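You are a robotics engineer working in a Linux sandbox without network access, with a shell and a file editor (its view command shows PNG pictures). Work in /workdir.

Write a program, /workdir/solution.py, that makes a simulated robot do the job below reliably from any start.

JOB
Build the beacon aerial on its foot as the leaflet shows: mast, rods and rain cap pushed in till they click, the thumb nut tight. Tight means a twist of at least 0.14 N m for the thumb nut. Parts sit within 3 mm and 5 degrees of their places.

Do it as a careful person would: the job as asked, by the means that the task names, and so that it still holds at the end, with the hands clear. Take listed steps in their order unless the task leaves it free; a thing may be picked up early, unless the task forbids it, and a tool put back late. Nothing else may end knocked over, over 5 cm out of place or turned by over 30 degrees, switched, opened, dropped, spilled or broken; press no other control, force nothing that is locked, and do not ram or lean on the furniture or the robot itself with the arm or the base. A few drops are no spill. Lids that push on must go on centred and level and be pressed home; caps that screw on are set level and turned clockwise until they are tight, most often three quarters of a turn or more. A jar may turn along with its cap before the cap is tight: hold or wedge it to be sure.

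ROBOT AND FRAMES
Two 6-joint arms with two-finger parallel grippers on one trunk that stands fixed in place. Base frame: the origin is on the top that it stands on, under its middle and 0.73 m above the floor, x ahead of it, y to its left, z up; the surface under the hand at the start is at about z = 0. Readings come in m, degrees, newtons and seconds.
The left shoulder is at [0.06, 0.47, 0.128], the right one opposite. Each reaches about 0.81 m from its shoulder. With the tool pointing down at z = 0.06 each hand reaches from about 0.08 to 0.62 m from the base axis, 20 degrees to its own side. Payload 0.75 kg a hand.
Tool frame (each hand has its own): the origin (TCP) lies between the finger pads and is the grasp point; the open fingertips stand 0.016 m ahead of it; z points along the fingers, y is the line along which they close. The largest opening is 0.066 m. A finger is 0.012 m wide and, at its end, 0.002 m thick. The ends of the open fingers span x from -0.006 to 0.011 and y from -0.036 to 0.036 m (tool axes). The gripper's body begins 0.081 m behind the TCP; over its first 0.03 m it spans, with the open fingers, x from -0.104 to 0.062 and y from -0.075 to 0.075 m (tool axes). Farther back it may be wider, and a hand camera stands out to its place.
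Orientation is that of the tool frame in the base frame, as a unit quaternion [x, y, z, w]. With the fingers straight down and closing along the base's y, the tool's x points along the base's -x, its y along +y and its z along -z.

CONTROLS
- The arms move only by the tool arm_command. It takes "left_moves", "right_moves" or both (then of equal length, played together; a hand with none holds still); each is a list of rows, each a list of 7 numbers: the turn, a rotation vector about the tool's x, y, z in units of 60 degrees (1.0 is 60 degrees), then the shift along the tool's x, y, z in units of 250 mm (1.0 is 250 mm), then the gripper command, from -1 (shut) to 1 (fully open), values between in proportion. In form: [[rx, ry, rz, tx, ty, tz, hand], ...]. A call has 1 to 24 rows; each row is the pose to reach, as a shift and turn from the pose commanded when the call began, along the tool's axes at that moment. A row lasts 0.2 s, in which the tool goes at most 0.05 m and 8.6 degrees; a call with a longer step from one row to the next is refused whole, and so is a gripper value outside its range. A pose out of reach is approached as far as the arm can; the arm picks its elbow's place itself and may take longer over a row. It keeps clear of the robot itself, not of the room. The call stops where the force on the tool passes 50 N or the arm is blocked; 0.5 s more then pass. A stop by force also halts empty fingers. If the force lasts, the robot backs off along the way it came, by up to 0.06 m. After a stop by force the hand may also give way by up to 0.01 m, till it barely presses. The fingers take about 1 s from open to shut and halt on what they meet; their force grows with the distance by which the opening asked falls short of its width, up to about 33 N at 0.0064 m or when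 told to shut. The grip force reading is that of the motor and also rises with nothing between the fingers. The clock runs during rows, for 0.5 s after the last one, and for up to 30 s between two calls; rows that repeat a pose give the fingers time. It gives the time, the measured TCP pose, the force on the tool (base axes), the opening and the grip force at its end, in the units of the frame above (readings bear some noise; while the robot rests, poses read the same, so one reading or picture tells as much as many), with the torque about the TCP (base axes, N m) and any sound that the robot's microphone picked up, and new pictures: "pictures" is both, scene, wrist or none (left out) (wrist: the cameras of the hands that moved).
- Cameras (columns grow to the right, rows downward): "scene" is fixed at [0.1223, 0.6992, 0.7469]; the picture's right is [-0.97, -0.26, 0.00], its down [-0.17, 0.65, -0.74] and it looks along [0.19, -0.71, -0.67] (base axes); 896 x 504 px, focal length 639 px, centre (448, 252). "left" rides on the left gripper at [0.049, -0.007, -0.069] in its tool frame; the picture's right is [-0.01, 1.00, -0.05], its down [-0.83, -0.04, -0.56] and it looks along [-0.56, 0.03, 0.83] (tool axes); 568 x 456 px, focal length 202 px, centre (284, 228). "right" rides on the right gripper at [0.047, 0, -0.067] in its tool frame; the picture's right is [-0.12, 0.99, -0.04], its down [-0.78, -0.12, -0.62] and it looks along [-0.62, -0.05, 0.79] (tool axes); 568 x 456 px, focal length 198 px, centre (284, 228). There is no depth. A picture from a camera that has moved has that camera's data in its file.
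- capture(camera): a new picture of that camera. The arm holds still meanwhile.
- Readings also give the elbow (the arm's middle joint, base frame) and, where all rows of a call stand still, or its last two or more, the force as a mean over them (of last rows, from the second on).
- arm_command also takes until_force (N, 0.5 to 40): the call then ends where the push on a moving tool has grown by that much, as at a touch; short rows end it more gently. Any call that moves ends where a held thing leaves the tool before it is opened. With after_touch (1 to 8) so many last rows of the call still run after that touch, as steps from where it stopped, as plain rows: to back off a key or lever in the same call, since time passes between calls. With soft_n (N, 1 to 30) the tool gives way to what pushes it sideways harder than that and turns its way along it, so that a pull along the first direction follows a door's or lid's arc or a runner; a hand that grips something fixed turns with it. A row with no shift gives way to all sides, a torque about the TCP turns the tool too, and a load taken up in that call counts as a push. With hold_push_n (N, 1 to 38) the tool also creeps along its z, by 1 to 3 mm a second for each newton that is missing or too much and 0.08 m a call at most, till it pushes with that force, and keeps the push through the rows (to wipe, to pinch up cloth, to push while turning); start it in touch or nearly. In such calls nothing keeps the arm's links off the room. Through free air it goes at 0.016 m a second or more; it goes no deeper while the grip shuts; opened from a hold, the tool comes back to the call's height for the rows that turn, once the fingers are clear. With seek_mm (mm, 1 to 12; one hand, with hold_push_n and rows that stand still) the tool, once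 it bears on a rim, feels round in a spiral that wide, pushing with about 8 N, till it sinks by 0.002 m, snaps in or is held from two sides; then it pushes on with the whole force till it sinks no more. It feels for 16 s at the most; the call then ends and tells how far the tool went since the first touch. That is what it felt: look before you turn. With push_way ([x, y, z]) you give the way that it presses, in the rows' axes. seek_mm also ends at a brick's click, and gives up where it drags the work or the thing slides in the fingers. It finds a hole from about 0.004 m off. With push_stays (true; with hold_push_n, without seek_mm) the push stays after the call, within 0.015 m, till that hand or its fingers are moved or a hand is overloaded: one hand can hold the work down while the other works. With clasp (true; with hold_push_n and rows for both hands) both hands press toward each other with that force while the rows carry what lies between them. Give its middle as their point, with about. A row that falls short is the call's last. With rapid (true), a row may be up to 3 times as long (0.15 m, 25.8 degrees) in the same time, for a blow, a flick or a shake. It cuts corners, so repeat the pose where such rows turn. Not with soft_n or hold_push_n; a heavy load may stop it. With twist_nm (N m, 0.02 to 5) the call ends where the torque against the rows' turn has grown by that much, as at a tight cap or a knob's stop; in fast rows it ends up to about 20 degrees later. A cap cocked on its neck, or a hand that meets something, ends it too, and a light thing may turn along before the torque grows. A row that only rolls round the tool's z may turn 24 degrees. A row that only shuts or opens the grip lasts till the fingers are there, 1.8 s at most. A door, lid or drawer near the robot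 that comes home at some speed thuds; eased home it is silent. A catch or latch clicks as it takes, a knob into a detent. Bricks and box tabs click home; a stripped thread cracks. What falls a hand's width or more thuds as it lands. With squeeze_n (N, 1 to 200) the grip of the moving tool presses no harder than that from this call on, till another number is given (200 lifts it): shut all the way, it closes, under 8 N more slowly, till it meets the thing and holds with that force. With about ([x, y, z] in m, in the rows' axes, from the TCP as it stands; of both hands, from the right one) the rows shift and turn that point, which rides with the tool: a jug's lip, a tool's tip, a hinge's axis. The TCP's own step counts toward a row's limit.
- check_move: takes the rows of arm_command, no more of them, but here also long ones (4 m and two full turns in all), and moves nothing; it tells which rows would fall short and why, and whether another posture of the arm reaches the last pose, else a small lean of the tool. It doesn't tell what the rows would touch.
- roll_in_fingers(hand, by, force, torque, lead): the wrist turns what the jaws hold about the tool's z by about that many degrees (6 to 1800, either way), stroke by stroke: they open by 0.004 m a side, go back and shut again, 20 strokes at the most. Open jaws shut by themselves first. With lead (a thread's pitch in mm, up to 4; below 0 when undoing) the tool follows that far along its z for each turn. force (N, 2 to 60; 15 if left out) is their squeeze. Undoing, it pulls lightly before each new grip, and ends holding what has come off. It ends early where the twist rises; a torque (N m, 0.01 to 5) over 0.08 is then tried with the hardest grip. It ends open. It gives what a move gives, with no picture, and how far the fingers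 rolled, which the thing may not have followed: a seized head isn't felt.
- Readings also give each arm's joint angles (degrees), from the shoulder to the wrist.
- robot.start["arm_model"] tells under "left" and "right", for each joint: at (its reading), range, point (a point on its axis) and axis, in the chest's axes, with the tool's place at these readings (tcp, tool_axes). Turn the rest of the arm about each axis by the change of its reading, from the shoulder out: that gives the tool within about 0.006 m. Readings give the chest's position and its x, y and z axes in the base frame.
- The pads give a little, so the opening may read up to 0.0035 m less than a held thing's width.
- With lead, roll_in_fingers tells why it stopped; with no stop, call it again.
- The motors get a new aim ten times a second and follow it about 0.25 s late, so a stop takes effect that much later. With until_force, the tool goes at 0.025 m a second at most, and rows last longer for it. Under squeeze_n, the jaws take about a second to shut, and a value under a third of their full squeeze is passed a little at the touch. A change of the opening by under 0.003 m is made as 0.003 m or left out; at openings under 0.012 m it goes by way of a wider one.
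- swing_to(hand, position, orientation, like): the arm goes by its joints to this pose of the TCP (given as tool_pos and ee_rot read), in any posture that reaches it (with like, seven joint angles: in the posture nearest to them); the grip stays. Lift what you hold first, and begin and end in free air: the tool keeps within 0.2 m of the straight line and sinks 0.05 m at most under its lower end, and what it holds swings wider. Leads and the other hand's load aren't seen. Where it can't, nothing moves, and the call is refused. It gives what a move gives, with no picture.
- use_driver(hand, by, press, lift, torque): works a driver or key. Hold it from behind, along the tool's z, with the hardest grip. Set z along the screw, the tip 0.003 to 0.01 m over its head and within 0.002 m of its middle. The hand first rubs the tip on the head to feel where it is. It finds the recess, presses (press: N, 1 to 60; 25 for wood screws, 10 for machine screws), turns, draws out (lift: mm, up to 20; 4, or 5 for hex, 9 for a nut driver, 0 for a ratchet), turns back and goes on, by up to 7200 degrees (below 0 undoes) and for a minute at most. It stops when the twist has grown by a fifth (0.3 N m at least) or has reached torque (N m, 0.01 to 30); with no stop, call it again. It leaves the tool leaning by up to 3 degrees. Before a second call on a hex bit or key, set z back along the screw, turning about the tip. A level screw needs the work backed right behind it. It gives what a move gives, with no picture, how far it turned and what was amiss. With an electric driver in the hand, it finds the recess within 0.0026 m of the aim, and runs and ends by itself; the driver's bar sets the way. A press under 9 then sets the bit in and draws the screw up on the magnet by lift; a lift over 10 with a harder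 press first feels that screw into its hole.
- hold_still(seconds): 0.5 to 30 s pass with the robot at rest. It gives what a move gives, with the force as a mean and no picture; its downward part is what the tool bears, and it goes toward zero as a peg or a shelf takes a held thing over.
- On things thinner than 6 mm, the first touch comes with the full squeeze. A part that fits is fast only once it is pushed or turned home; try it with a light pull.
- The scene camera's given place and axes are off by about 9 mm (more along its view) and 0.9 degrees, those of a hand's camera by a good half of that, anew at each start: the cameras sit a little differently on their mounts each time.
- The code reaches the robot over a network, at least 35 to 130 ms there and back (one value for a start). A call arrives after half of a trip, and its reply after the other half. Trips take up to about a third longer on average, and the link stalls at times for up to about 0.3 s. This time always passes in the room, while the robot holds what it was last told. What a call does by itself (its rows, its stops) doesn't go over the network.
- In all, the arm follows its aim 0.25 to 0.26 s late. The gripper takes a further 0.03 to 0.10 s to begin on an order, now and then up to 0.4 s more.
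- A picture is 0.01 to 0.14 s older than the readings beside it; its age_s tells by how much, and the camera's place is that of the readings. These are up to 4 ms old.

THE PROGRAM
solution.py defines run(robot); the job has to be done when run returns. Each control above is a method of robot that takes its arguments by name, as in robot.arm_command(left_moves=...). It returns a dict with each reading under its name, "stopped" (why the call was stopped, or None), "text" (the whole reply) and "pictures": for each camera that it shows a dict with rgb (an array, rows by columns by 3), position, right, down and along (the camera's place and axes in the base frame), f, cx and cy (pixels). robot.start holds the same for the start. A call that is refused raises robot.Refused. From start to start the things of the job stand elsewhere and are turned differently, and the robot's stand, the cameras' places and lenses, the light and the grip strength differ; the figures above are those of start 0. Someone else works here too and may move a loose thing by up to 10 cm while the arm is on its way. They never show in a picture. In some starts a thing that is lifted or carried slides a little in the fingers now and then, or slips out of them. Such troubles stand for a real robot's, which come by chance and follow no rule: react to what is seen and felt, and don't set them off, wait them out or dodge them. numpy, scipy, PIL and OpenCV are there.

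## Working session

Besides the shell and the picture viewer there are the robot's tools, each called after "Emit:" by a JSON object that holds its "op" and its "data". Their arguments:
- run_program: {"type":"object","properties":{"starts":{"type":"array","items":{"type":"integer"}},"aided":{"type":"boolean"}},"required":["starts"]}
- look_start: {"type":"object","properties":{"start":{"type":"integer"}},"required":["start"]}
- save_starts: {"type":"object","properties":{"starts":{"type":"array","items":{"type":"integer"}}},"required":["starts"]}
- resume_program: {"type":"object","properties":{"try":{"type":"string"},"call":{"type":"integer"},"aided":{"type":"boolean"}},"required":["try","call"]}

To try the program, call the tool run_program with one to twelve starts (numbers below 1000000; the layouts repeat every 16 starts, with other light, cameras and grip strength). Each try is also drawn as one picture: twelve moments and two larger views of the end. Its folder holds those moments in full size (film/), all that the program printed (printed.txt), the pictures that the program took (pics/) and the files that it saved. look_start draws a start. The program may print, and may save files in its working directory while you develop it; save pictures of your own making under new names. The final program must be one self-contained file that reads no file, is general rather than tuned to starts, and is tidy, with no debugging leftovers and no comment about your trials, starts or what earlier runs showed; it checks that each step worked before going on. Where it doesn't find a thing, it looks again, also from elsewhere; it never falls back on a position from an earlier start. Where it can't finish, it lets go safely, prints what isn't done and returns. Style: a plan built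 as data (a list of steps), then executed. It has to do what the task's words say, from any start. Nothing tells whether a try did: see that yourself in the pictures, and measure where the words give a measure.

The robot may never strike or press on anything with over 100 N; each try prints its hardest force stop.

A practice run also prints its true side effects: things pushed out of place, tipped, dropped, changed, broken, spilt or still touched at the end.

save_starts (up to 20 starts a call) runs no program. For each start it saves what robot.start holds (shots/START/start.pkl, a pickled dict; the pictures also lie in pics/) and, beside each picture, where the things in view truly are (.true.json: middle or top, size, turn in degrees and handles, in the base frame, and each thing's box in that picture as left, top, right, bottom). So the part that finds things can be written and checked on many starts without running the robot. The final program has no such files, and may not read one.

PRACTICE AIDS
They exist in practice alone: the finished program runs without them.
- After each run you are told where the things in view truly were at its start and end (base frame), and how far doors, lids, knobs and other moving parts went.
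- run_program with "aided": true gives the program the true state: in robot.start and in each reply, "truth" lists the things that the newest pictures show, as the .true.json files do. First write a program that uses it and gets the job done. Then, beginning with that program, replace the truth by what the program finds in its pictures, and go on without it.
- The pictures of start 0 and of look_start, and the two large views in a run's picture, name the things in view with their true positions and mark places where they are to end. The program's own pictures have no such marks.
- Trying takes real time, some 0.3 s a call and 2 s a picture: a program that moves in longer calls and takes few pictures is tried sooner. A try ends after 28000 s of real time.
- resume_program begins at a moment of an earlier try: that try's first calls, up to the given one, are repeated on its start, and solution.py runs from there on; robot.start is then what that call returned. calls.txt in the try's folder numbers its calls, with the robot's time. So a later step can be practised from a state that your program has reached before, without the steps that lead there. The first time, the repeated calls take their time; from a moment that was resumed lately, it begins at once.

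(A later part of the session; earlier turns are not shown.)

Emit:
{"op": "run_program", "data": {"starts": [4], "aided": true}}

```text
start 4: the program ran to its end; ended at 281 s after 210 calls; force stops 0; side effects: none; picture: runs/009_start4/film.png
truly, at the start (base frame, m): reflector hub middle [0.179, 0.117, 0.006], turned 131.0 degrees; feed hub middle [0.426, -0.083, 0.009], turned -119.0 degrees; aerial mast middle [0.332, -0.073, 0.072], turned -75.0 degrees; reflector rod middle [0.374, 0.352, 0.017], turned -128.0 degrees; reflector rod middle [0.35, 0.321, 0.017], turned -128.0 degrees; reflector rod middle [0.326, 0.291, 0.017], turned -128.0 degrees; reflector rod middle [0.302, 0.261, 0.017], turned -128.0 degrees; dipole rod middle [0.196, -0.165, 0.017], turned -77.0 degrees; dipole rod middle [0.204, -0.203, 0.017], turned -77.0 degrees; dipole rod middle [0.213, -0.241, 0.017], turned -77.0 degrees; dipole rod middle [0.221, -0.279, 0.017], turned -77.0 degrees; thumb nut middle [0.382, 0.084, 0.002], turned -124.0 degrees; rain cap middle [0.236, -0.088, 0.009], turned 66.0 degrees; reflector rod rack middle [0.347, 0.299, 0.006], turned -128.0 degrees; mast block middle [0.332, -0.073, 0.004], turned -84.0 degrees; dipole rod rack middle [0.229, -0.217, 0.006], turned -77.0 degrees
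truly, at the end (base frame, m): reflector hub middle [0.153, 0.204, 0.006], turned 130.0 degrees; feed hub middle [0.426, -0.083, 0.009], turned -119.0 degrees; aerial mast middle [0.332, -0.073, 0.072], turned -75.0 degrees; reflector rod middle [0.374, 0.352, 0.017], turned -128.0 degrees; reflector rod middle [0.341, 0.148, 0.044], turned 127.0 degrees; reflector rod middle [0.326, 0.291, 0.017], turned -128.0 degrees; reflector rod middle [0.24, 0.19, 0.004], turned -71.0 degrees; dipole rod middle [0.196, -0.165, 0.017], turned -77.0 degrees; dipole rod middle [0.204, -0.203, 0.017], turned -77.0 degrees; dipole rod middle [0.213, -0.241, 0.017], turned -77.0 degrees; dipole rod middle [0.221, -0.279, 0.017], turned -77.0 degrees; thumb nut middle [0.382, 0.084, 0.002], turned -124.0 degrees; rain cap middle [0.236, -0.088, 0.009], turned 66.0 degrees; reflector rod rack middle [0.347, 0.299, 0.006], turned -128.0 degrees; mast block middle [0.332, -0.073, 0.004], turned -84.0 degrees; leaflet middle [0.668, 0.123, 0.126], turned -108.0 degrees
```

```bash
cd /workdir && wc -l src/*.py && ls
```

```text
   97 src/arm.py
  118 src/belief.py
  128 src/build.py
  141 src/fit.py
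   46 src/geo.py
  123 src/grasps.py
   67 src/parts.py
   45 src/paths.py
   88 src/rig.py
   58 src/room.py
  113 src/shape.py
  141 src/view.py
 1165 total
an1.py
an10.py
an11.py
an12.py
an13.py
an14.py
an15.py
an16.py
an17.py
an18.py
an19.py
an2.py
an20.py
an21.py
an22.py
an23.py
an24.py
an3.py
an4.py
an5.py
an6.py
an7.py
an8.py
an9.py
cams.pkl
d1.py
dbg.py
dev.py
exp1.py
exp2.py
exp3.py
exp4.py
fing.pkl
kin0.py
lay.py
mk.py
mont.py
o1
o2
pics
runs
shots
solution.py
src
start0
sv.pkl
sv.py
v
views.pkl
views_s.pkl
```

```bash
cd /workdir && cat src/rig.py src/build.py d1.py dbg.py mk.py
```

```text
class Trouble(Exception):
    """A step cannot go on as planned."""


class Rig:
    """Moves the hands to true poses and looks through their cameras."""

    def __init__(self, robot):
        self.robot, self.clicked = robot, False
        self.arms = [Arm(side, robot.start) for side in ("left", "right")]
        self.belief = Belief(self.arms)
        self.room = Room(self.belief, self.arms)
        for arm in self.arms:
            picture, prior = Picture(robot.start["pictures"][arm.side]), carried(spread(4, 0.33), arm.mount)
            arm.mount = inverse(fit(picture, Fingers(arm.width), inverse(arm.mount), prior).frame)

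    def take(self, reply):
        for arm in self.arms:
            arm.take(reply)
        self.clicked |= "click" in reply["text"].lower()
        return reply

    def play(self, arm, poses, **options):
        """Commands the poses, one to a row."""
        for first in range(0, len(poses), 20):
            batch = poses[first:first + 20]
            steps = [twist(inverse(arm.commanded) @ each) for each in batch]
            rows = [np.r_[step[3:] / rad(60), step[:3] / 0.25, 2 * arm.opening / OPEN - 1].tolist() for step in steps]
            reply = self.take(self.robot.arm_command(**{f"{arm.side}_moves": rows}, **options))
            arm.commanded = pose(batch[-1][:3, 3], turn(turn_vector(batch[-1])))
            if reply["stopped"]:
                arm.commanded = arm.unstrained()
                raise Trouble(f"the {arm.side} arm was stopped: {reply['stopped']}")
        return reply

    def look(self, arm):
        reply = self.play(arm, [arm.commanded], pictures="wrist")
        self.belief.moved(arm)
        return View(self.belief, arm, reply["pictures"][arm.side])

    def set_fingers(self, arm, opening):
        rows = 2 + int(abs(arm.width - opening) / 0.012)
        arm.opening = opening
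        self.play(arm, [arm.commanded] * rows)

    def travel(self, arm, goal):
        """Takes the hand through free air to about that pose, with the other hand out of the way."""
        for other in self.arms:
            if other is not arm and norm((other.read - parking(other))[:3, 3]) > 0.05:
                self.cross(other, parking(other))
        self.cross(arm, goal)

    def cross(self, arm, goal):
        poses, spare = route(self.room, arm, self.belief.tool(arm), goal)
        if spare < -0.02:
            raise Trouble(f"the {arm.side} hand has no clear way")
        commands = [arm.commanded]
        for each in poses:
            commands += straight(commands[-1], arm.forward(self.belief.angles(arm, each) - arm.SAG), 1.03)
        self.play(arm, commands[1:] + commands[-1:])

    def miss(self, arm, goal):
        """Shift and turn, in the base's axes, that the readings still have to make."""
        wanted = arm.forward(self.belief.angles(arm, goal))
        return np.r_[(wanted - arm.read)[:3, 3], turn_vector(wanted @ inverse(arm.read))]

    def shift(self, arm, step, pace=0.3):
        """Adds a shift and turn in the base's axes to the command."""
        goal = pose(arm.commanded[:3, 3] + step[:3], turn(step[3:]) @ arm.commanded[:3, :3])
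        self.play(arm, straight(arm.commanded, goal, pace) + [goal])

    def glide(self, arm, goal, within=0.003, tries=3):
        """Goes straight to a pose near by, and makes up for what the soft joints leave over."""
        for attempt in range(tries):
            self.shift(arm, self.miss(arm, goal) * (1 if attempt < 2 else 0.8))
            left = self.miss(arm, goal)
            if norm(left[:3]) < within and norm(left[3:]) < 15 * within:
                break

    def track(self, view, name, slack=spread(1, 1)):
        """Fits a known thing near where it is believed to be, and learns from that."""
        belief, arm = self.belief, view.arm
        others = [other for other in belief.things if other != name and (not is_rod(other) or other == arm.holds)]
        blockers = [(belief.shape(other), belief.in_view(arm, other)[0]) for other in others]
        found = fit(view.picture, belief.shape(name), belief.in_view(arm, name)[0], belief.doubt(arm, name) + slack, blockers)
        return found.share > 0.45 and found.count >= 15 and belief.learn(arm, name, found, 60)


@dataclass
class Step:
    """A part, the part that takes it, its seat on that in mm, and how many mm before the seat the two meet."""

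    part: str
    base: str
    seat: np.ndarray
    depth: float
    finish: str


def rod_steps(kind, hub):
    return [Step(f"{kind} {number}", hub, spun(rad(90 * number)) @ pose(12 * X + 13 * Z) @ LYING, 13, "click")
            for number in (1, 2, 3, 4)]


PLAN = [
    Step("reflector hub", "foot", pose(38 * Z), 50, "rest"),
    *rod_steps("reflector rod", "reflector hub"),
    Step("mast", "foot", pose(64 * Z), 24, "click"),
    Step("feed hub", "mast", pose(100.5 * Z), 45, "rest"),
    Step("thumb nut", "feed hub", pose(26 * Z), 19, "screw"),
    *rod_steps("dipole rod", "feed hub"),
    Step("rain cap", "feed hub", pose(26 * Z), 19, "click"),
]
SURVEY = ((0.38, 0.22, 0), (0.33, 0.04, 0), (0.18, 0.1, -10), (0.15, 0.25, -75), (0.2, 0.36, 0))


class Builder(Rig):
    def survey(self):
        views = []
        for arm, (x, y, heading) in product(self.arms, SURVEY):
            self.travel(arm, pose((x, y * arm.sign, 0.24), turn(Z * rad(heading) * arm.sign) @ DOWN))
            views.append(self.look(arm))
        return views

    def take_stock(self):
        views = self.survey()
        sightings = [each for view in views for each in view.sightings("foot") if each.fit.share > 0.68]
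        self.belief.adopt("foot", sorted(sightings, key=lambda each: -each.fit.share))
        for kind in sorted({kind_of(step.part) for step in PLAN}, key=lambda kind: (is_rod(kind), kind)):
            names = [step.part for step in PLAN if kind_of(step.part) == kind]
            for name, group in zip(names, find(kind, views)):
                self.belief.adopt(name, group)
                self.room.add_holder(name)
        self.room.add_leaflet(find_leaflet(views))

    def berth(self, step):
        place = self.belief[step.base] @ pose(step.seat[:3, 3] * self.belief.mm, step.seat[:3, :3])
        if is_rod(step.part):
            return Berth(place, [0.022 * place[:3, 2], 0.025 * place[:3, 2] + 0.04 * Z])
        return Berth(place, [(step.depth + 18) * self.belief.mm * Z])

    def pick(self, name, hold):
        arm, belief = hold.arm, self.belief
        lift = lying_berth(name, belief[name]).shifts[-1]

        def tool(shift):
            return pose(shift) @ belief[name] @ hold.spin @ hold.grasp.tool

        arm.opening = OPEN
        self.travel(arm, tool(lift))
        self.track(self.look(arm), name, spread(3, 3))
        arm.opening = hold.grasp.opening
        self.glide(arm, tool(lift * 0.5))
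        self.track(self.look(arm), name)
        self.glide(arm, tool(0.008 * Z), 0.002)
        self.track(self.look(arm), name)
        self.glide(arm, tool(0 * Z), 0.001, 6)
        self.set_fingers(arm, 0)
        arm.holds = name
        belief.put(name, inverse(belief.tool(arm)) @ belief[name], spread(2, 3))
        self.shift(arm, np.r_[lift + 0.01 * Z, 0, 0, 0])
        self.track(self.look(arm), name)

    def line_up(self, step, arm, grasp):
        belief, name = self.belief, step.part
        spin = best_hold(self.room, arm, name, Grasp(inverse(belief[name]), grasp.width, 0), self.berth(step)).spin

        def tool(gap):
            return self.berth(step).place @ spin @ pose(gap * Z) @ inverse(belief[name])

        self.travel(arm, pose(self.berth(step).shifts[-1]) @ tool(0))
        for gap, within in ((0.01, 0.002), (0.004, 0.001), (0.003, 0.0007)):
            view = self.look(arm)
            belief.loosen(name, spread(0.3, 0.3))
            self.track(view, name)
            self.track(view, step.base)
            self.glide(arm, tool(step.depth * belief.mm + gap), within, 5)
        return tool

    def push(self, step, arm, tool):
        way, free = -self.berth(step).place[:3, 2], arm.force
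        self.clicked = False
        for _ in range(45):
            miss = self.miss(arm, tool(0))
            gap, force = miss[:3] @ way, (free - arm.force) @ way
            note("push gap %.1f" % (gap * 1e3), "lat", (miss[:3] - gap * way) * 1e3, "rot", np.degrees(miss[3:]), "F %.1f" % force, self.clicked)
            if force > (14 if step.finish != "click" else 36) or self.clicked:
                break
            miss[:3] = (miss[:3] - gap * way) * (0.7 if gap > step.depth * self.belief.mm - 0.002 else 0.2) + 0.003 * way
            self.shift(arm, miss)

    def let_go(self, arm, grasp):
        name = arm.holds
        self.play(arm, straight(arm.commanded, arm.unstrained(), 0.3))
        self.belief.loosen(name, spread(1, 2))
        self.track(self.look(arm), name)
        self.belief.put(name, self.belief.tool(arm) @ self.belief[name], spread(1.5, 2))
        arm.holds = None
        self.set_fingers(arm, grasp.opening)

    def mount(self, step):
        _, hold, spot = plan_carry(self.room, step.part, self.berth(step))
        assert spot is None
        self.pick(step.part, hold)
        arm = hold.arm
        tool = self.line_up(step, arm, hold.grasp)
        self.push(step, arm, tool)
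        self.let_go(arm, hold.grasp)
        self.shift(arm, np.r_[0, 0, 0.06, 0, 0, 0])
        view = self.look(arm)
        self.track(view, step.base)
        self.track(view, step.part)
        d = inverse(self.berth(step).place) @ self.belief[step.part]
        note("RESULT", step.part, d[:3, 3] * 1e3, np.degrees(turn_vector(d @ nearest_spin(step.part, d, np.eye(4)))))
def run(robot):
    if STATE: b,i0=restore(robot,STATE)
    else: b=Builder(robot); b.take_stock(); i0=0; note(b.belief.things)
    for i in range(i0,3):
        checkpoint(b,i); b.mount(PLAN[i])
    checkpoint(b,i+1)


# ---- development hooks
import pickle, base64, zlib, traceback
np.set_printoptions(precision=1, suppress=True, linewidth=200)
_log = open('log.txt', 'w'); _n = [0]; _t = [0]; _views = []; _truth = [[]]
def note(*a): print('[%d %.0fs]' % (_n[0], _t[0]), *a, file=_log, flush=True)
_take = Rig.take
def _take2(self, reply):
    _n[0] += 1; _t[0] = reply['time_s']
    if reply.get('pictures'): _truth[0] = reply.get('truth', [])
    extra = [l for l in reply['text'].split('\n') if l.strip() and not l.startswith(('time_s', 'left_', 'right_', 'chest')) and 'icture' not in l]
    if extra: note('TEXT', extra)
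    return _take(self, reply)
Rig.take = _take2
_fit, _last = fit, [None]
def fit(picture, shape, guess, prior, blockers=()):
    f = _fit(picture, shape, guess, prior, blockers); _last[0] = (shape, guess, f, blockers); return f
_track = Rig.track
def _track2(self, view, name, *a, **k):
    ok = _track(self, view, name, *a, **k); shape, guess, f, bl = _last[0]; d = twist(inverse(guess) @ f.frame); p = view.picture
    note('  track', name, 'ok' if ok else 'NO', '%.2f/%d' % (f.share, f.count), d[:3] * 1e3, np.degrees(d[3:]), 's %.3f' % self.belief['size'][0])
    if not hasattr(view, 'im'):
        view.im = cv2.resize((255 * (p.rgb[:, :, ::-1] / 255) ** .7).astype(np.uint8), None, fx=2, fy=2, interpolation=cv2.INTER_CUBIC)
        view.rec = dict(data=view.data, mount=view.arm.mount, width=view.arm.width, holds=view.arm.holds, side=view.arm.side, fits={}, truth=_truth[0])
    for q in p.pixels(outline(p, shape, f.frame, bl)[0]): cv2.circle(view.im, tuple(np.rint(q * 2 + .5).astype(int).tolist()), 1, (0, 255, 0) if ok else (0, 0, 255), -1)
    view.rec['fits'][name] = dict(frame=f.frame, guess=guess, share=f.share, size=f.size, blockers=[(s.solids, fr) for s, fr in bl]); view.rec['camera'] = view.camera
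    cv2.imwrite('o%04d.jpg' % view.n, view.im); pickle.dump(view.rec, open('v%04d.pkl' % view.n, 'wb'))
    return ok
Rig.track = _track2
_vinit = View.__init__
def _vinit2(self, belief, arm, data): _vinit(self, belief, arm, data); self.data = data; self.n = _n[0]
View.__init__ = _vinit2
def checkpoint(b, index):
    plain = lambda bodies: [(s.__dict__, f) for s, f in bodies]
    rest = {k: v for k, v in b.__dict__.items() if k not in ('robot', 'arms', 'belief', 'room', 'views')}
    pickle.dump(dict(n=_n[0], index=index, arms=[a.__dict__ for a in b.arms], belief=b.belief.__dict__, fixtures=plain(b.room.fixtures), racks=plain(b.room.racks), rest=rest), open('state%d.pkl' % index, 'wb'))
    note('CHECKPOINT', index)
def restore(robot, blob):
    s = pickle.loads(zlib.decompress(base64.b64decode(blob)))
    def make(cls, d): o = cls.__new__(cls); o.__dict__.update(d); return o
    b = make(Builder, s['rest']); b.robot = robot; b.arms = [make(Arm, d) for d in s['arms']]; b.belief = make(Belief, s['belief']); b.room = Room(b.belief, b.arms)
    b.room.fixtures, b.room.racks = ([(make(Shape, d), f) for d, f in s[k]] for k in ('fixtures', 'racks')); _n[0] = s['n']
    for a in b.arms: old = a.read; a.take(robot.start); note('restore off', (a.read - old)[:3, 3] * 1e3)
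    return b, s['index']
"""python3 mk.py driver.py [statefile]  -> dev solution.py ;  python3 mk.py -> final"""
import sys,base64,zlib,pickle
ORDER='geo shape fit parts arm belief view room paths grasps rig build'.split()
s=''.join(open(f'src/{n}.py').read() for n in ORDER)
if len(sys.argv)>1:
    s+=open('dbg.py').read(); st=None
    if len(sys.argv)>2: raw=open(sys.argv[2],'rb').read(); st=base64.b64encode(zlib.compress(raw)); print('resume at call',pickle.loads(raw)['n'])
    s+=f'STATE={st!r}\n'+open(sys.argv[1]).read()
open('solution.py','w').write(s); compile(s,'solution.py','exec'); print(len(s.split('\n')),'lines')
```

```bash
cd /workdir && cat src/geo.py src/shape.py src/fit.py src/parts.py
```

```text
from copy import copy
from dataclasses import dataclass
from itertools import islice, product

import cv2
import numpy as np
from scipy.spatial.transform import Rotation

rad = np.radians
X, Y, Z = np.eye(3)
DOWN = np.diag([-1.0, 1.0, -1.0])
EDGE_NOISE = 0.7


def turn(vector):
    return cv2.Rodrigues(np.asarray(vector, float))[0]


def turn_vector(matrix):
    return Rotation.from_matrix(matrix[:3, :3]).as_rotvec()


def pose(place=(0, 0, 0), axes=np.eye(3)):
    result = np.eye(4)
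    result[:3, :3], result[:3, 3] = axes, place
    return result


def inverse(frame):
    return pose(-frame[:3, :3].T @ frame[:3, 3], frame[:3, :3].T)


def apply(frame, points):
    return np.asarray(points) @ frame[:3, :3].T + frame[:3, 3]


def norm(vectors):
    return np.linalg.norm(vectors, axis=-1)


def unit(vectors):
    return vectors / np.maximum(norm(vectors), 1e-12)[..., None]


def wrap(angle):
    return (angle + np.pi) % (2 * np.pi) - np.pi


class Shape:
    """Square and round solids stacked along z, with flat marks on them, given in mm."""

    def __init__(self, solids, marks=(), scale=1.0):
        self.scale, k = scale, scale / 1000
        self.solids = [(kind, half * k, low * k, high * k) for kind, half, low, high in solids]
        self.marks = [(kind, half * k, np.multiply(place, k), np.array(normal, float))
                      for kind, half, place, normal in marks]

    def edges(self, eye, step):
        """Points on the outlines as seen from eye, with their directions."""
        pieces = [loop(*mark, step) for mark in self.marks]
        for kind, half, low, high in self.solids:
            pieces += [loop(kind, half, Z * z, Z, step) for z in (low, high)]
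            if kind == "square":
                angles, radius = rad([45, 135, 225, 315]), half * np.sqrt(2)
            else:
                spread = np.arccos(half / max(norm(eye[:2]), half))
                angles, radius = np.arctan2(eye[1], eye[0]) + np.array([-spread, spread]), half
            for angle in angles:
                corner = radius * np.array([np.cos(angle), np.sin(angle), 0])
                pieces.append(line(corner + Z * low, corner + Z * high, step * max(1, (high - low) / (10 * half))))
        return [np.vstack(column) for column in zip(*pieces)]

    def hides(self, eye, points):
        """Which points lie behind or inside the solids."""
        rays = points - eye
        rays = np.where(np.abs(rays) < 1e-9, 1e-9, rays)
        hidden = np.zeros(len(points), bool)
        for kind, half, low, high in self.solids:
            half, low, high = half - 1e-4, low + 1e-4, high - 1e-4
            a, b = ([-half, -half, low] - eye) / rays, ([half, half, high] - eye) / rays
            enter, leave = np.minimum(a, b).max(1), np.maximum(a, b).min(1)
            if kind == "round":
                square = (rays[:, :2] ** 2).sum(1)
                middle = -(rays[:, :2] @ eye[:2]) / square
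                spread = np.sqrt(np.maximum(middle ** 2 - (eye[:2] @ eye[:2] - half ** 2) / square, 0))
                enter, leave = np.maximum(enter, middle - spread), np.minimum(leave, middle + spread)
            hidden |= (enter < leave) & (enter < 1) & (leave > 0)
        return hidden

    def distance(self, points):
        """How far the points lie outside the solids."""
        flat = {"square": np.abs(points[:, :2]).max(1), "round": norm(points[:, :2])}
        return np.min([np.maximum(flat[kind] - half, np.maximum(low - points[:, 2], points[:, 2] - high))
                       for kind, half, low, high in self.solids], 0)


def line(start, end, step):
    count = max(2, int(norm(end - start) / step))
    return start + np.outer((np.arange(count) + 0.5) / count, end - start), np.tile(unit(end - start), (count, 1))


def loop(kind, half, place, normal, step):
    u = X if abs(normal[0]) < 0.5 else Y
    v = np.cross(normal, u)
    if kind == "square":
        corners = [place + half * (a * u + b * v) for a, b in ((1, 1), (-1, 1), (-1, -1), (1, -1))]
        sides = [line(corners[i - 1], corners[i], step) for i in range(4)]
        return [np.vstack(column) for column in zip(*sides)]
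    angles = np.linspace(0, 2 * np.pi, max(4, int(2 * np.pi * half / step)), endpoint=False)
    cos, sin = np.cos(angles)[:, None], np.sin(angles)[:, None]
    return place + half * (cos * u + sin * v), cos * v - sin * u


class Picture:
    """One picture with its lens. Points are given in the camera's frame."""

    def __init__(self, data):
        self.rgb = cv2.GaussianBlur(np.asarray(data["rgb"], np.float32), (0, 0), 0.6)
        self.focal, self.centre = data["f"], np.array([data["cx"], data["cy"]]) - 0.5
        self.size = np.array(self.rgb.shape[1::-1])
        axes = Rotation.from_matrix(np.column_stack([data["right"], data["down"], data["along"]]))
        self.stated = pose(data["position"], axes.as_matrix())
        self.free = np.ones(self.rgb.shape[:2], np.uint8)

    def pixels(self, points):
        return self.centre + self.focal * points[..., :2] / np.maximum(points[..., 2:], 1e-3)

    def rays(self, pixels):
        flat = (np.asarray(pixels) - self.centre) / self.focal
        return np.concatenate([flat, np.ones_like(flat[..., :1])], -1)

    def normals(self, points, directions):
        along = unit(self.pixels(points + 1e-4 * directions) - self.pixels(points))
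        return along[:, ::-1] * [1, -1]

    def shows(self, pixels):
        inside = ((pixels > 3) & (pixels < self.size - 4)).all(-1)
        spot = np.clip(np.rint(pixels), 0, self.size - 1).astype(int)
        return inside & (self.free[spot[..., 1], spot[..., 0]] > 0)

    def colours(self, pixels):
        grid = np.asarray(pixels, np.float32)
        found = cv2.remap(self.rgb, grid.reshape(len(grid), -1, 2), None, cv2.INTER_LINEAR,
                          borderMode=cv2.BORDER_REPLICATE)
        return found.reshape(grid.shape[:-1] + (3,))

    def crossings(self, pixels, normals, reach):
        """Offsets and strengths of the colour steps along each normal."""
        offsets = np.arange(-reach - 1, reach + 1.25, 0.5)
        grid = pixels[:, None] + offsets[:, None] * normals[:, None]
        aside = (normals[:, ::-1] * [1, -1])[:, None]
        profile = sum(self.colours(grid + k * aside) for k in (-1.2, -0.4, 0.4, 1.2)) / 4
        slope = norm(profile[:, 2:] - profile[:, :-2]) / np.sqrt(3)
        slope *= np.sqrt(140 / (40 + profile[:, 1:-1].mean(2)))
        before, here, after = slope[:, :-2], slope[:, 1:-1], slope[:, 2:]
        nearby = cv2.dilate(here, np.ones((1, 11), np.uint8))
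        peak = (here >= before) & (here > after) & (here > 0.35 * nearby)
        shift = 0.25 * (after - before) / np.maximum(2 * here - before - after, 1e-6)
        return offsets[2:-2] + np.where(peak, shift, 0), np.where(peak, here, 0)


class Fingers:
    """Both fingers at one opening, in the tool frame. Corners are (x, outward, z) in mm."""

    OUTLINES = (((8.2, 0.05, 16), (0.4, 0.05, 16)), ((-1.3, 0.3, 14), (-22.7, 6.16, -44.5)),
                ((9.4, 2.0, 15), (15.3, 15.05, -14.5)))
    HULL = ((9.2, 0, 16), (-0.6, 0, 16), (9.2, 1.6, 16), (23.4, 33, -55), (-30, 8.2, -65), (15, 8.2, -65), (15, 40, -65))

    def __init__(self, width):
        self.width, self.scale = width, 1.0

    def corners(self, corners, side):
        return (np.array(corners) / 1000 + Y * self.width / 2) * [1, side, 1]

    def edges(self, eye, step):
        pieces = [line(*self.corners(ends, side), step / 2) for side in (1, -1) for ends in self.OUTLINES]
        return [np.vstack(column) for column in zip(*pieces)]

    def hides(self, eye, points):
        return np.zeros(len(points), bool)

    def cover(self, picture, tool):
        """Marks the pixels that the fingers take up."""
        for side in (1, -1):
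            outline = picture.pixels(apply(tool, self.corners(self.HULL, side)))
            cv2.fillConvexPoly(picture.free, cv2.convexHull(np.rint(outline).astype(np.int32)), 0)
        picture.free = cv2.erode(picture.free, np.ones((7, 7), np.uint8))


def nudge(step):
    return pose(step[:3], turn(step[3:]))


def twist(frame):
    return np.r_[frame[:3, 3], turn_vector(frame)]


def adjoint(frame):
    """Carries a small shift and turn from a frame to the frame it is given in."""
    axes = frame[:3, :3]
    return np.block([[axes, np.cross(frame[:3, 3], axes.T).T], [np.zeros((3, 3)), axes]])


def spread(mm, degrees):
    """Covariance of a pose from its standard deviations."""
    return np.diag(np.r_[np.ones(3) * mm / 1000, np.ones(3) * rad(degrees)] ** 2)


def carried(covariance, frame):
    return adjoint(frame) @ covariance @ adjoint(frame).T


def visible(picture, points, bodies):
    seen = (points[:, 2] > 0.015) & picture.shows(picture.pixels(points))
    for shape, frame in bodies:
        back = inverse(frame)
        seen[seen] = ~shape.hides(back[:3, 3], apply(back, points[seen]))
    return seen


def outline(picture, shape, frame, blockers=(), spacing=4):
    """The visible edge points of a shape, with their normals in the picture. Blockers are (shape, frame) pairs."""
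    points, directions = shape.edges(inverse(frame)[:3, 3], max(norm(frame[:3, 3]), 0.07) * spacing / picture.focal)
    points, directions = apply(frame, points), directions @ frame[:3, :3].T
    seen = visible(picture, points, [(shape, frame), *blockers]) & (norm(np.cross(unit(points), directions)) > 0.15)
    return points[seen], picture.normals(points[seen], directions[seen])


def pixel_rates(picture, points, frame):
    """How the points' pixels move with a small shift and turn of their frame."""
    rates = np.zeros((len(points), 2, 3))
    rates[:, 0, 0] = rates[:, 1, 1] = 1
    rates[:, :, 2] = -points[:, :2] / points[:, 2:]
    rates = rates @ frame[:3, :3] * (picture.focal / points[:, 2])[:, None, None]
    return np.concatenate([rates, np.cross(apply(inverse(frame), points)[:, None], rates)], 2)


def coarse_step(picture, pixels, normals, rates, prior):
    """Searches the prior's range for the step that lays most edge points on edges."""
    root = np.linalg.cholesky(prior)
    _, gains, modes = np.linalg.svd(rates @ root / np.sqrt(len(rates)), full_matrices=False)
    basis = root @ modes.T
    reach = int(np.clip(4 * gains[0] + 4, 6, 60))
    _, strength = picture.crossings(pixels, normals, reach)
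    evidence = (strength ** 2 / (strength ** 2 + 40)).astype(np.float32)
    shifts, rows = (rates @ basis).astype(np.float32), np.arange(len(pixels))[:, None]
    draws = np.random.default_rng(0)
    tries = 1.3 * draws.standard_normal((6, 2500))
    tries[:, 0] = 0
    width = max(1.5, gains[0] / 3)
    while True:
        size = 2 * int(width) + 1
        field = cv2.GaussianBlur(cv2.dilate(evidence, np.ones((1, size), np.uint8)), (4 * size + 1, 1), 1.2 * width)
        field[:, [0, -1]] = 0
        columns = np.clip(2 * (shifts @ tries.astype(np.float32) + reach) + 0.5, 0, field.shape[1] - 1).astype(int)
        order = np.argsort(0.004 * (tries ** 2).sum(0) - field[rows, columns].mean(0))
        if width < 0.8:
            return basis @ tries[:, order[0]]
        best = tries[:, order[:20]]
        jitter = np.minimum(0.6 * width / gains, 0.5)[:, None] * draws.standard_normal((6, 600))
        tries, width = np.hstack([best, np.tile(best, 30) + jitter]), width * 0.7


@dataclass
class Fit:
    """A pose in the camera's frame, what the picture alone knows of it, and the share of edges found."""

    frame: np.ndarray
    information: np.ndarray
    share: float
    count: int
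    size: float


def fit(picture, shape, guess, prior, blockers=()):
    """Lays the edges of a shape on those in the picture."""
    frame, result = guess, Fit(guess, np.zeros((6, 6)), 0.0, 0, shape.scale)
    pull = np.linalg.inv(prior)
    for width in (None, 1.6, 0.9, 0.6):
        points, normals = outline(picture, shape, frame, blockers, 3 if width else 4)
        if len(points) < 10:
            return result
        pixels = picture.pixels(points)
        rates = np.einsum("ni,nij->nj", normals, pixel_rates(picture, points, frame))
        if width is None:
            frame = frame @ nudge(coarse_step(picture, pixels, normals, rates, prior))
            continue
        offsets, strength = picture.crossings(pixels, normals, 4)
        trust = np.where(strength > 1.5, strength / (strength + 6), 0)
        step, rows, gone = np.zeros(6), np.arange(len(points)), twist(inverse(guess) @ frame)
        for _ in range(5):
            misses = offsets - (rates @ step)[:, None]
            weights = trust / (1 + (misses / width) ** 2) ** 2
            pick = weights.argmax(1)
            weighted = rates.T * weights[rows, pick] / EDGE_NOISE ** 2
            step = np.linalg.solve(weighted @ rates + pull, weighted @ offsets[rows, pick] - pull @ gone)
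        frame = frame @ nudge(step)
        found = (np.abs(misses[rows, pick]) < 0.8) & (strength[rows, pick] > 2.5)
        result = Fit(frame, weighted @ rates, found.mean(), int(found.sum()), shape.scale)
    return result


SIDES_OF_HUB = (X, Y, -X, -Y)
ROD = [("round", 2.2, 0, 13), ("round", 6.45, 13, 41)]
SOLIDS = {
    "foot": [("square", 55, 0, 6), ("round", 19.8, 6, 38), ("square", 7, 38, 86)],
    "reflector hub": [("square", 25, 0, 26)],
    "feed hub": [("square", 25, 0, 26), ("round", 17, 26, 32)],
    "mast": [("square", 11, 0, 100.5), ("square", 7, 100.5, 123), ("round", 2.8, 123, 145)],
    "block": [("square", 25, 0, 8), ("square", 7, 8, 22)],
    "thumb nut": [("round", 7, 0, 7.5), ("round", 13, 7.5, 16)],
    "rain cap": [("round", 21, 0, 26)],
    "reflector rod": ROD + [("round", 4, 41, 177.5)],
    "dipole rod": ROD + [("round", 4, 41, 157.5)],
}
MARKS = {
    "foot": [("round", 2.8, (x, y, 9), Z) for x in (43, -43) for y in (43, -43)],
    "reflector hub": [("square", 7.3, 26 * Z, Z)],
    "feed hub": [("round", 3, 25 * side + 13 * Z, side) for side in SIDES_OF_HUB],
    "thumb nut": [("round", 2.4, 16 * Z, Z)],
}
# Ranges of brightness, red over green and green over blue, as logarithms against the table's colour.
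TINTS = {
    "grey": ((-1.4, -0.3, -0.45), (0.5, 0.02, 0.0)),
    "black": ((-2.8, -0.3, -0.45), (0.1, 0.06, 0.03)),
    "white": ((0.1, -0.3, -0.45), (1.3, 0.04, 0.08)),
    "silver": ((-0.6, -0.3, -0.45), (1.3, 0.06, 0.1)),
    "paper": ((-0.7, -0.3, -0.45), (1.0, 0.0, -0.02)),
    "brass": ((-1.0, -0.2, 0.07), (1.0, 0.35, 1.3)),
    "plug": ((-1.0, -0.2, -0.03), (1.0, 0.25, 1.3)),
    "orange": ((-0.5, 0.13, 0.1), (0.9, 1.1, 3.0)),
    "red": ((-0.9, 0.28, -0.5), (0.8, 1.8, 0.8)),
}
RING = np.array([turn(Z * rad(angle))[0] for angle in range(0, 360, 45)])
PATCHES = {
    "foot": {"grey": 38 * RING + 6 * Z},
    "reflector hub": {"black": 18 * RING + 26 * Z},
    "feed hub": {"white": 22 * RING + 26 * Z},
    "mast": {"silver": 9 * RING[::2] + 100 * Z},
    "thumb nut": {"brass": 8 * RING + 16 * Z},
    "rain cap": {"orange": 13 * RING + 24 * Z},
    "reflector rod": {"black": np.outer([18, 24, 30, 36], Z), "plug": np.outer([3, 5, 7], Z)},
    "dipole rod": {"red": np.outer([17, 19, 30, 60], Z), "plug": np.outer([3, 5, 7], Z)},
}


def kind_of(name):
    return name.rstrip(" 0123456789")


def is_rod(name):
    return kind_of(name).endswith("rod")


def is_round(name):
    return SOLIDS[kind_of(name)][0][0] == "round"


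def spun(angle):
    return pose(axes=turn(Z * angle))


def nearest_spin(name, frame, other):
    """The turn about the thing's own axis that leaves it looking the same and brings frame nearest to other."""
    between = frame[:3, :3].T @ other[:3, :3]
    angle = np.arctan2(between[1, 0] - between[0, 1], between[0, 0] + between[1, 1])
    return spun(angle if is_round(name) else np.round(angle / rad(90)) * rad(90))
```

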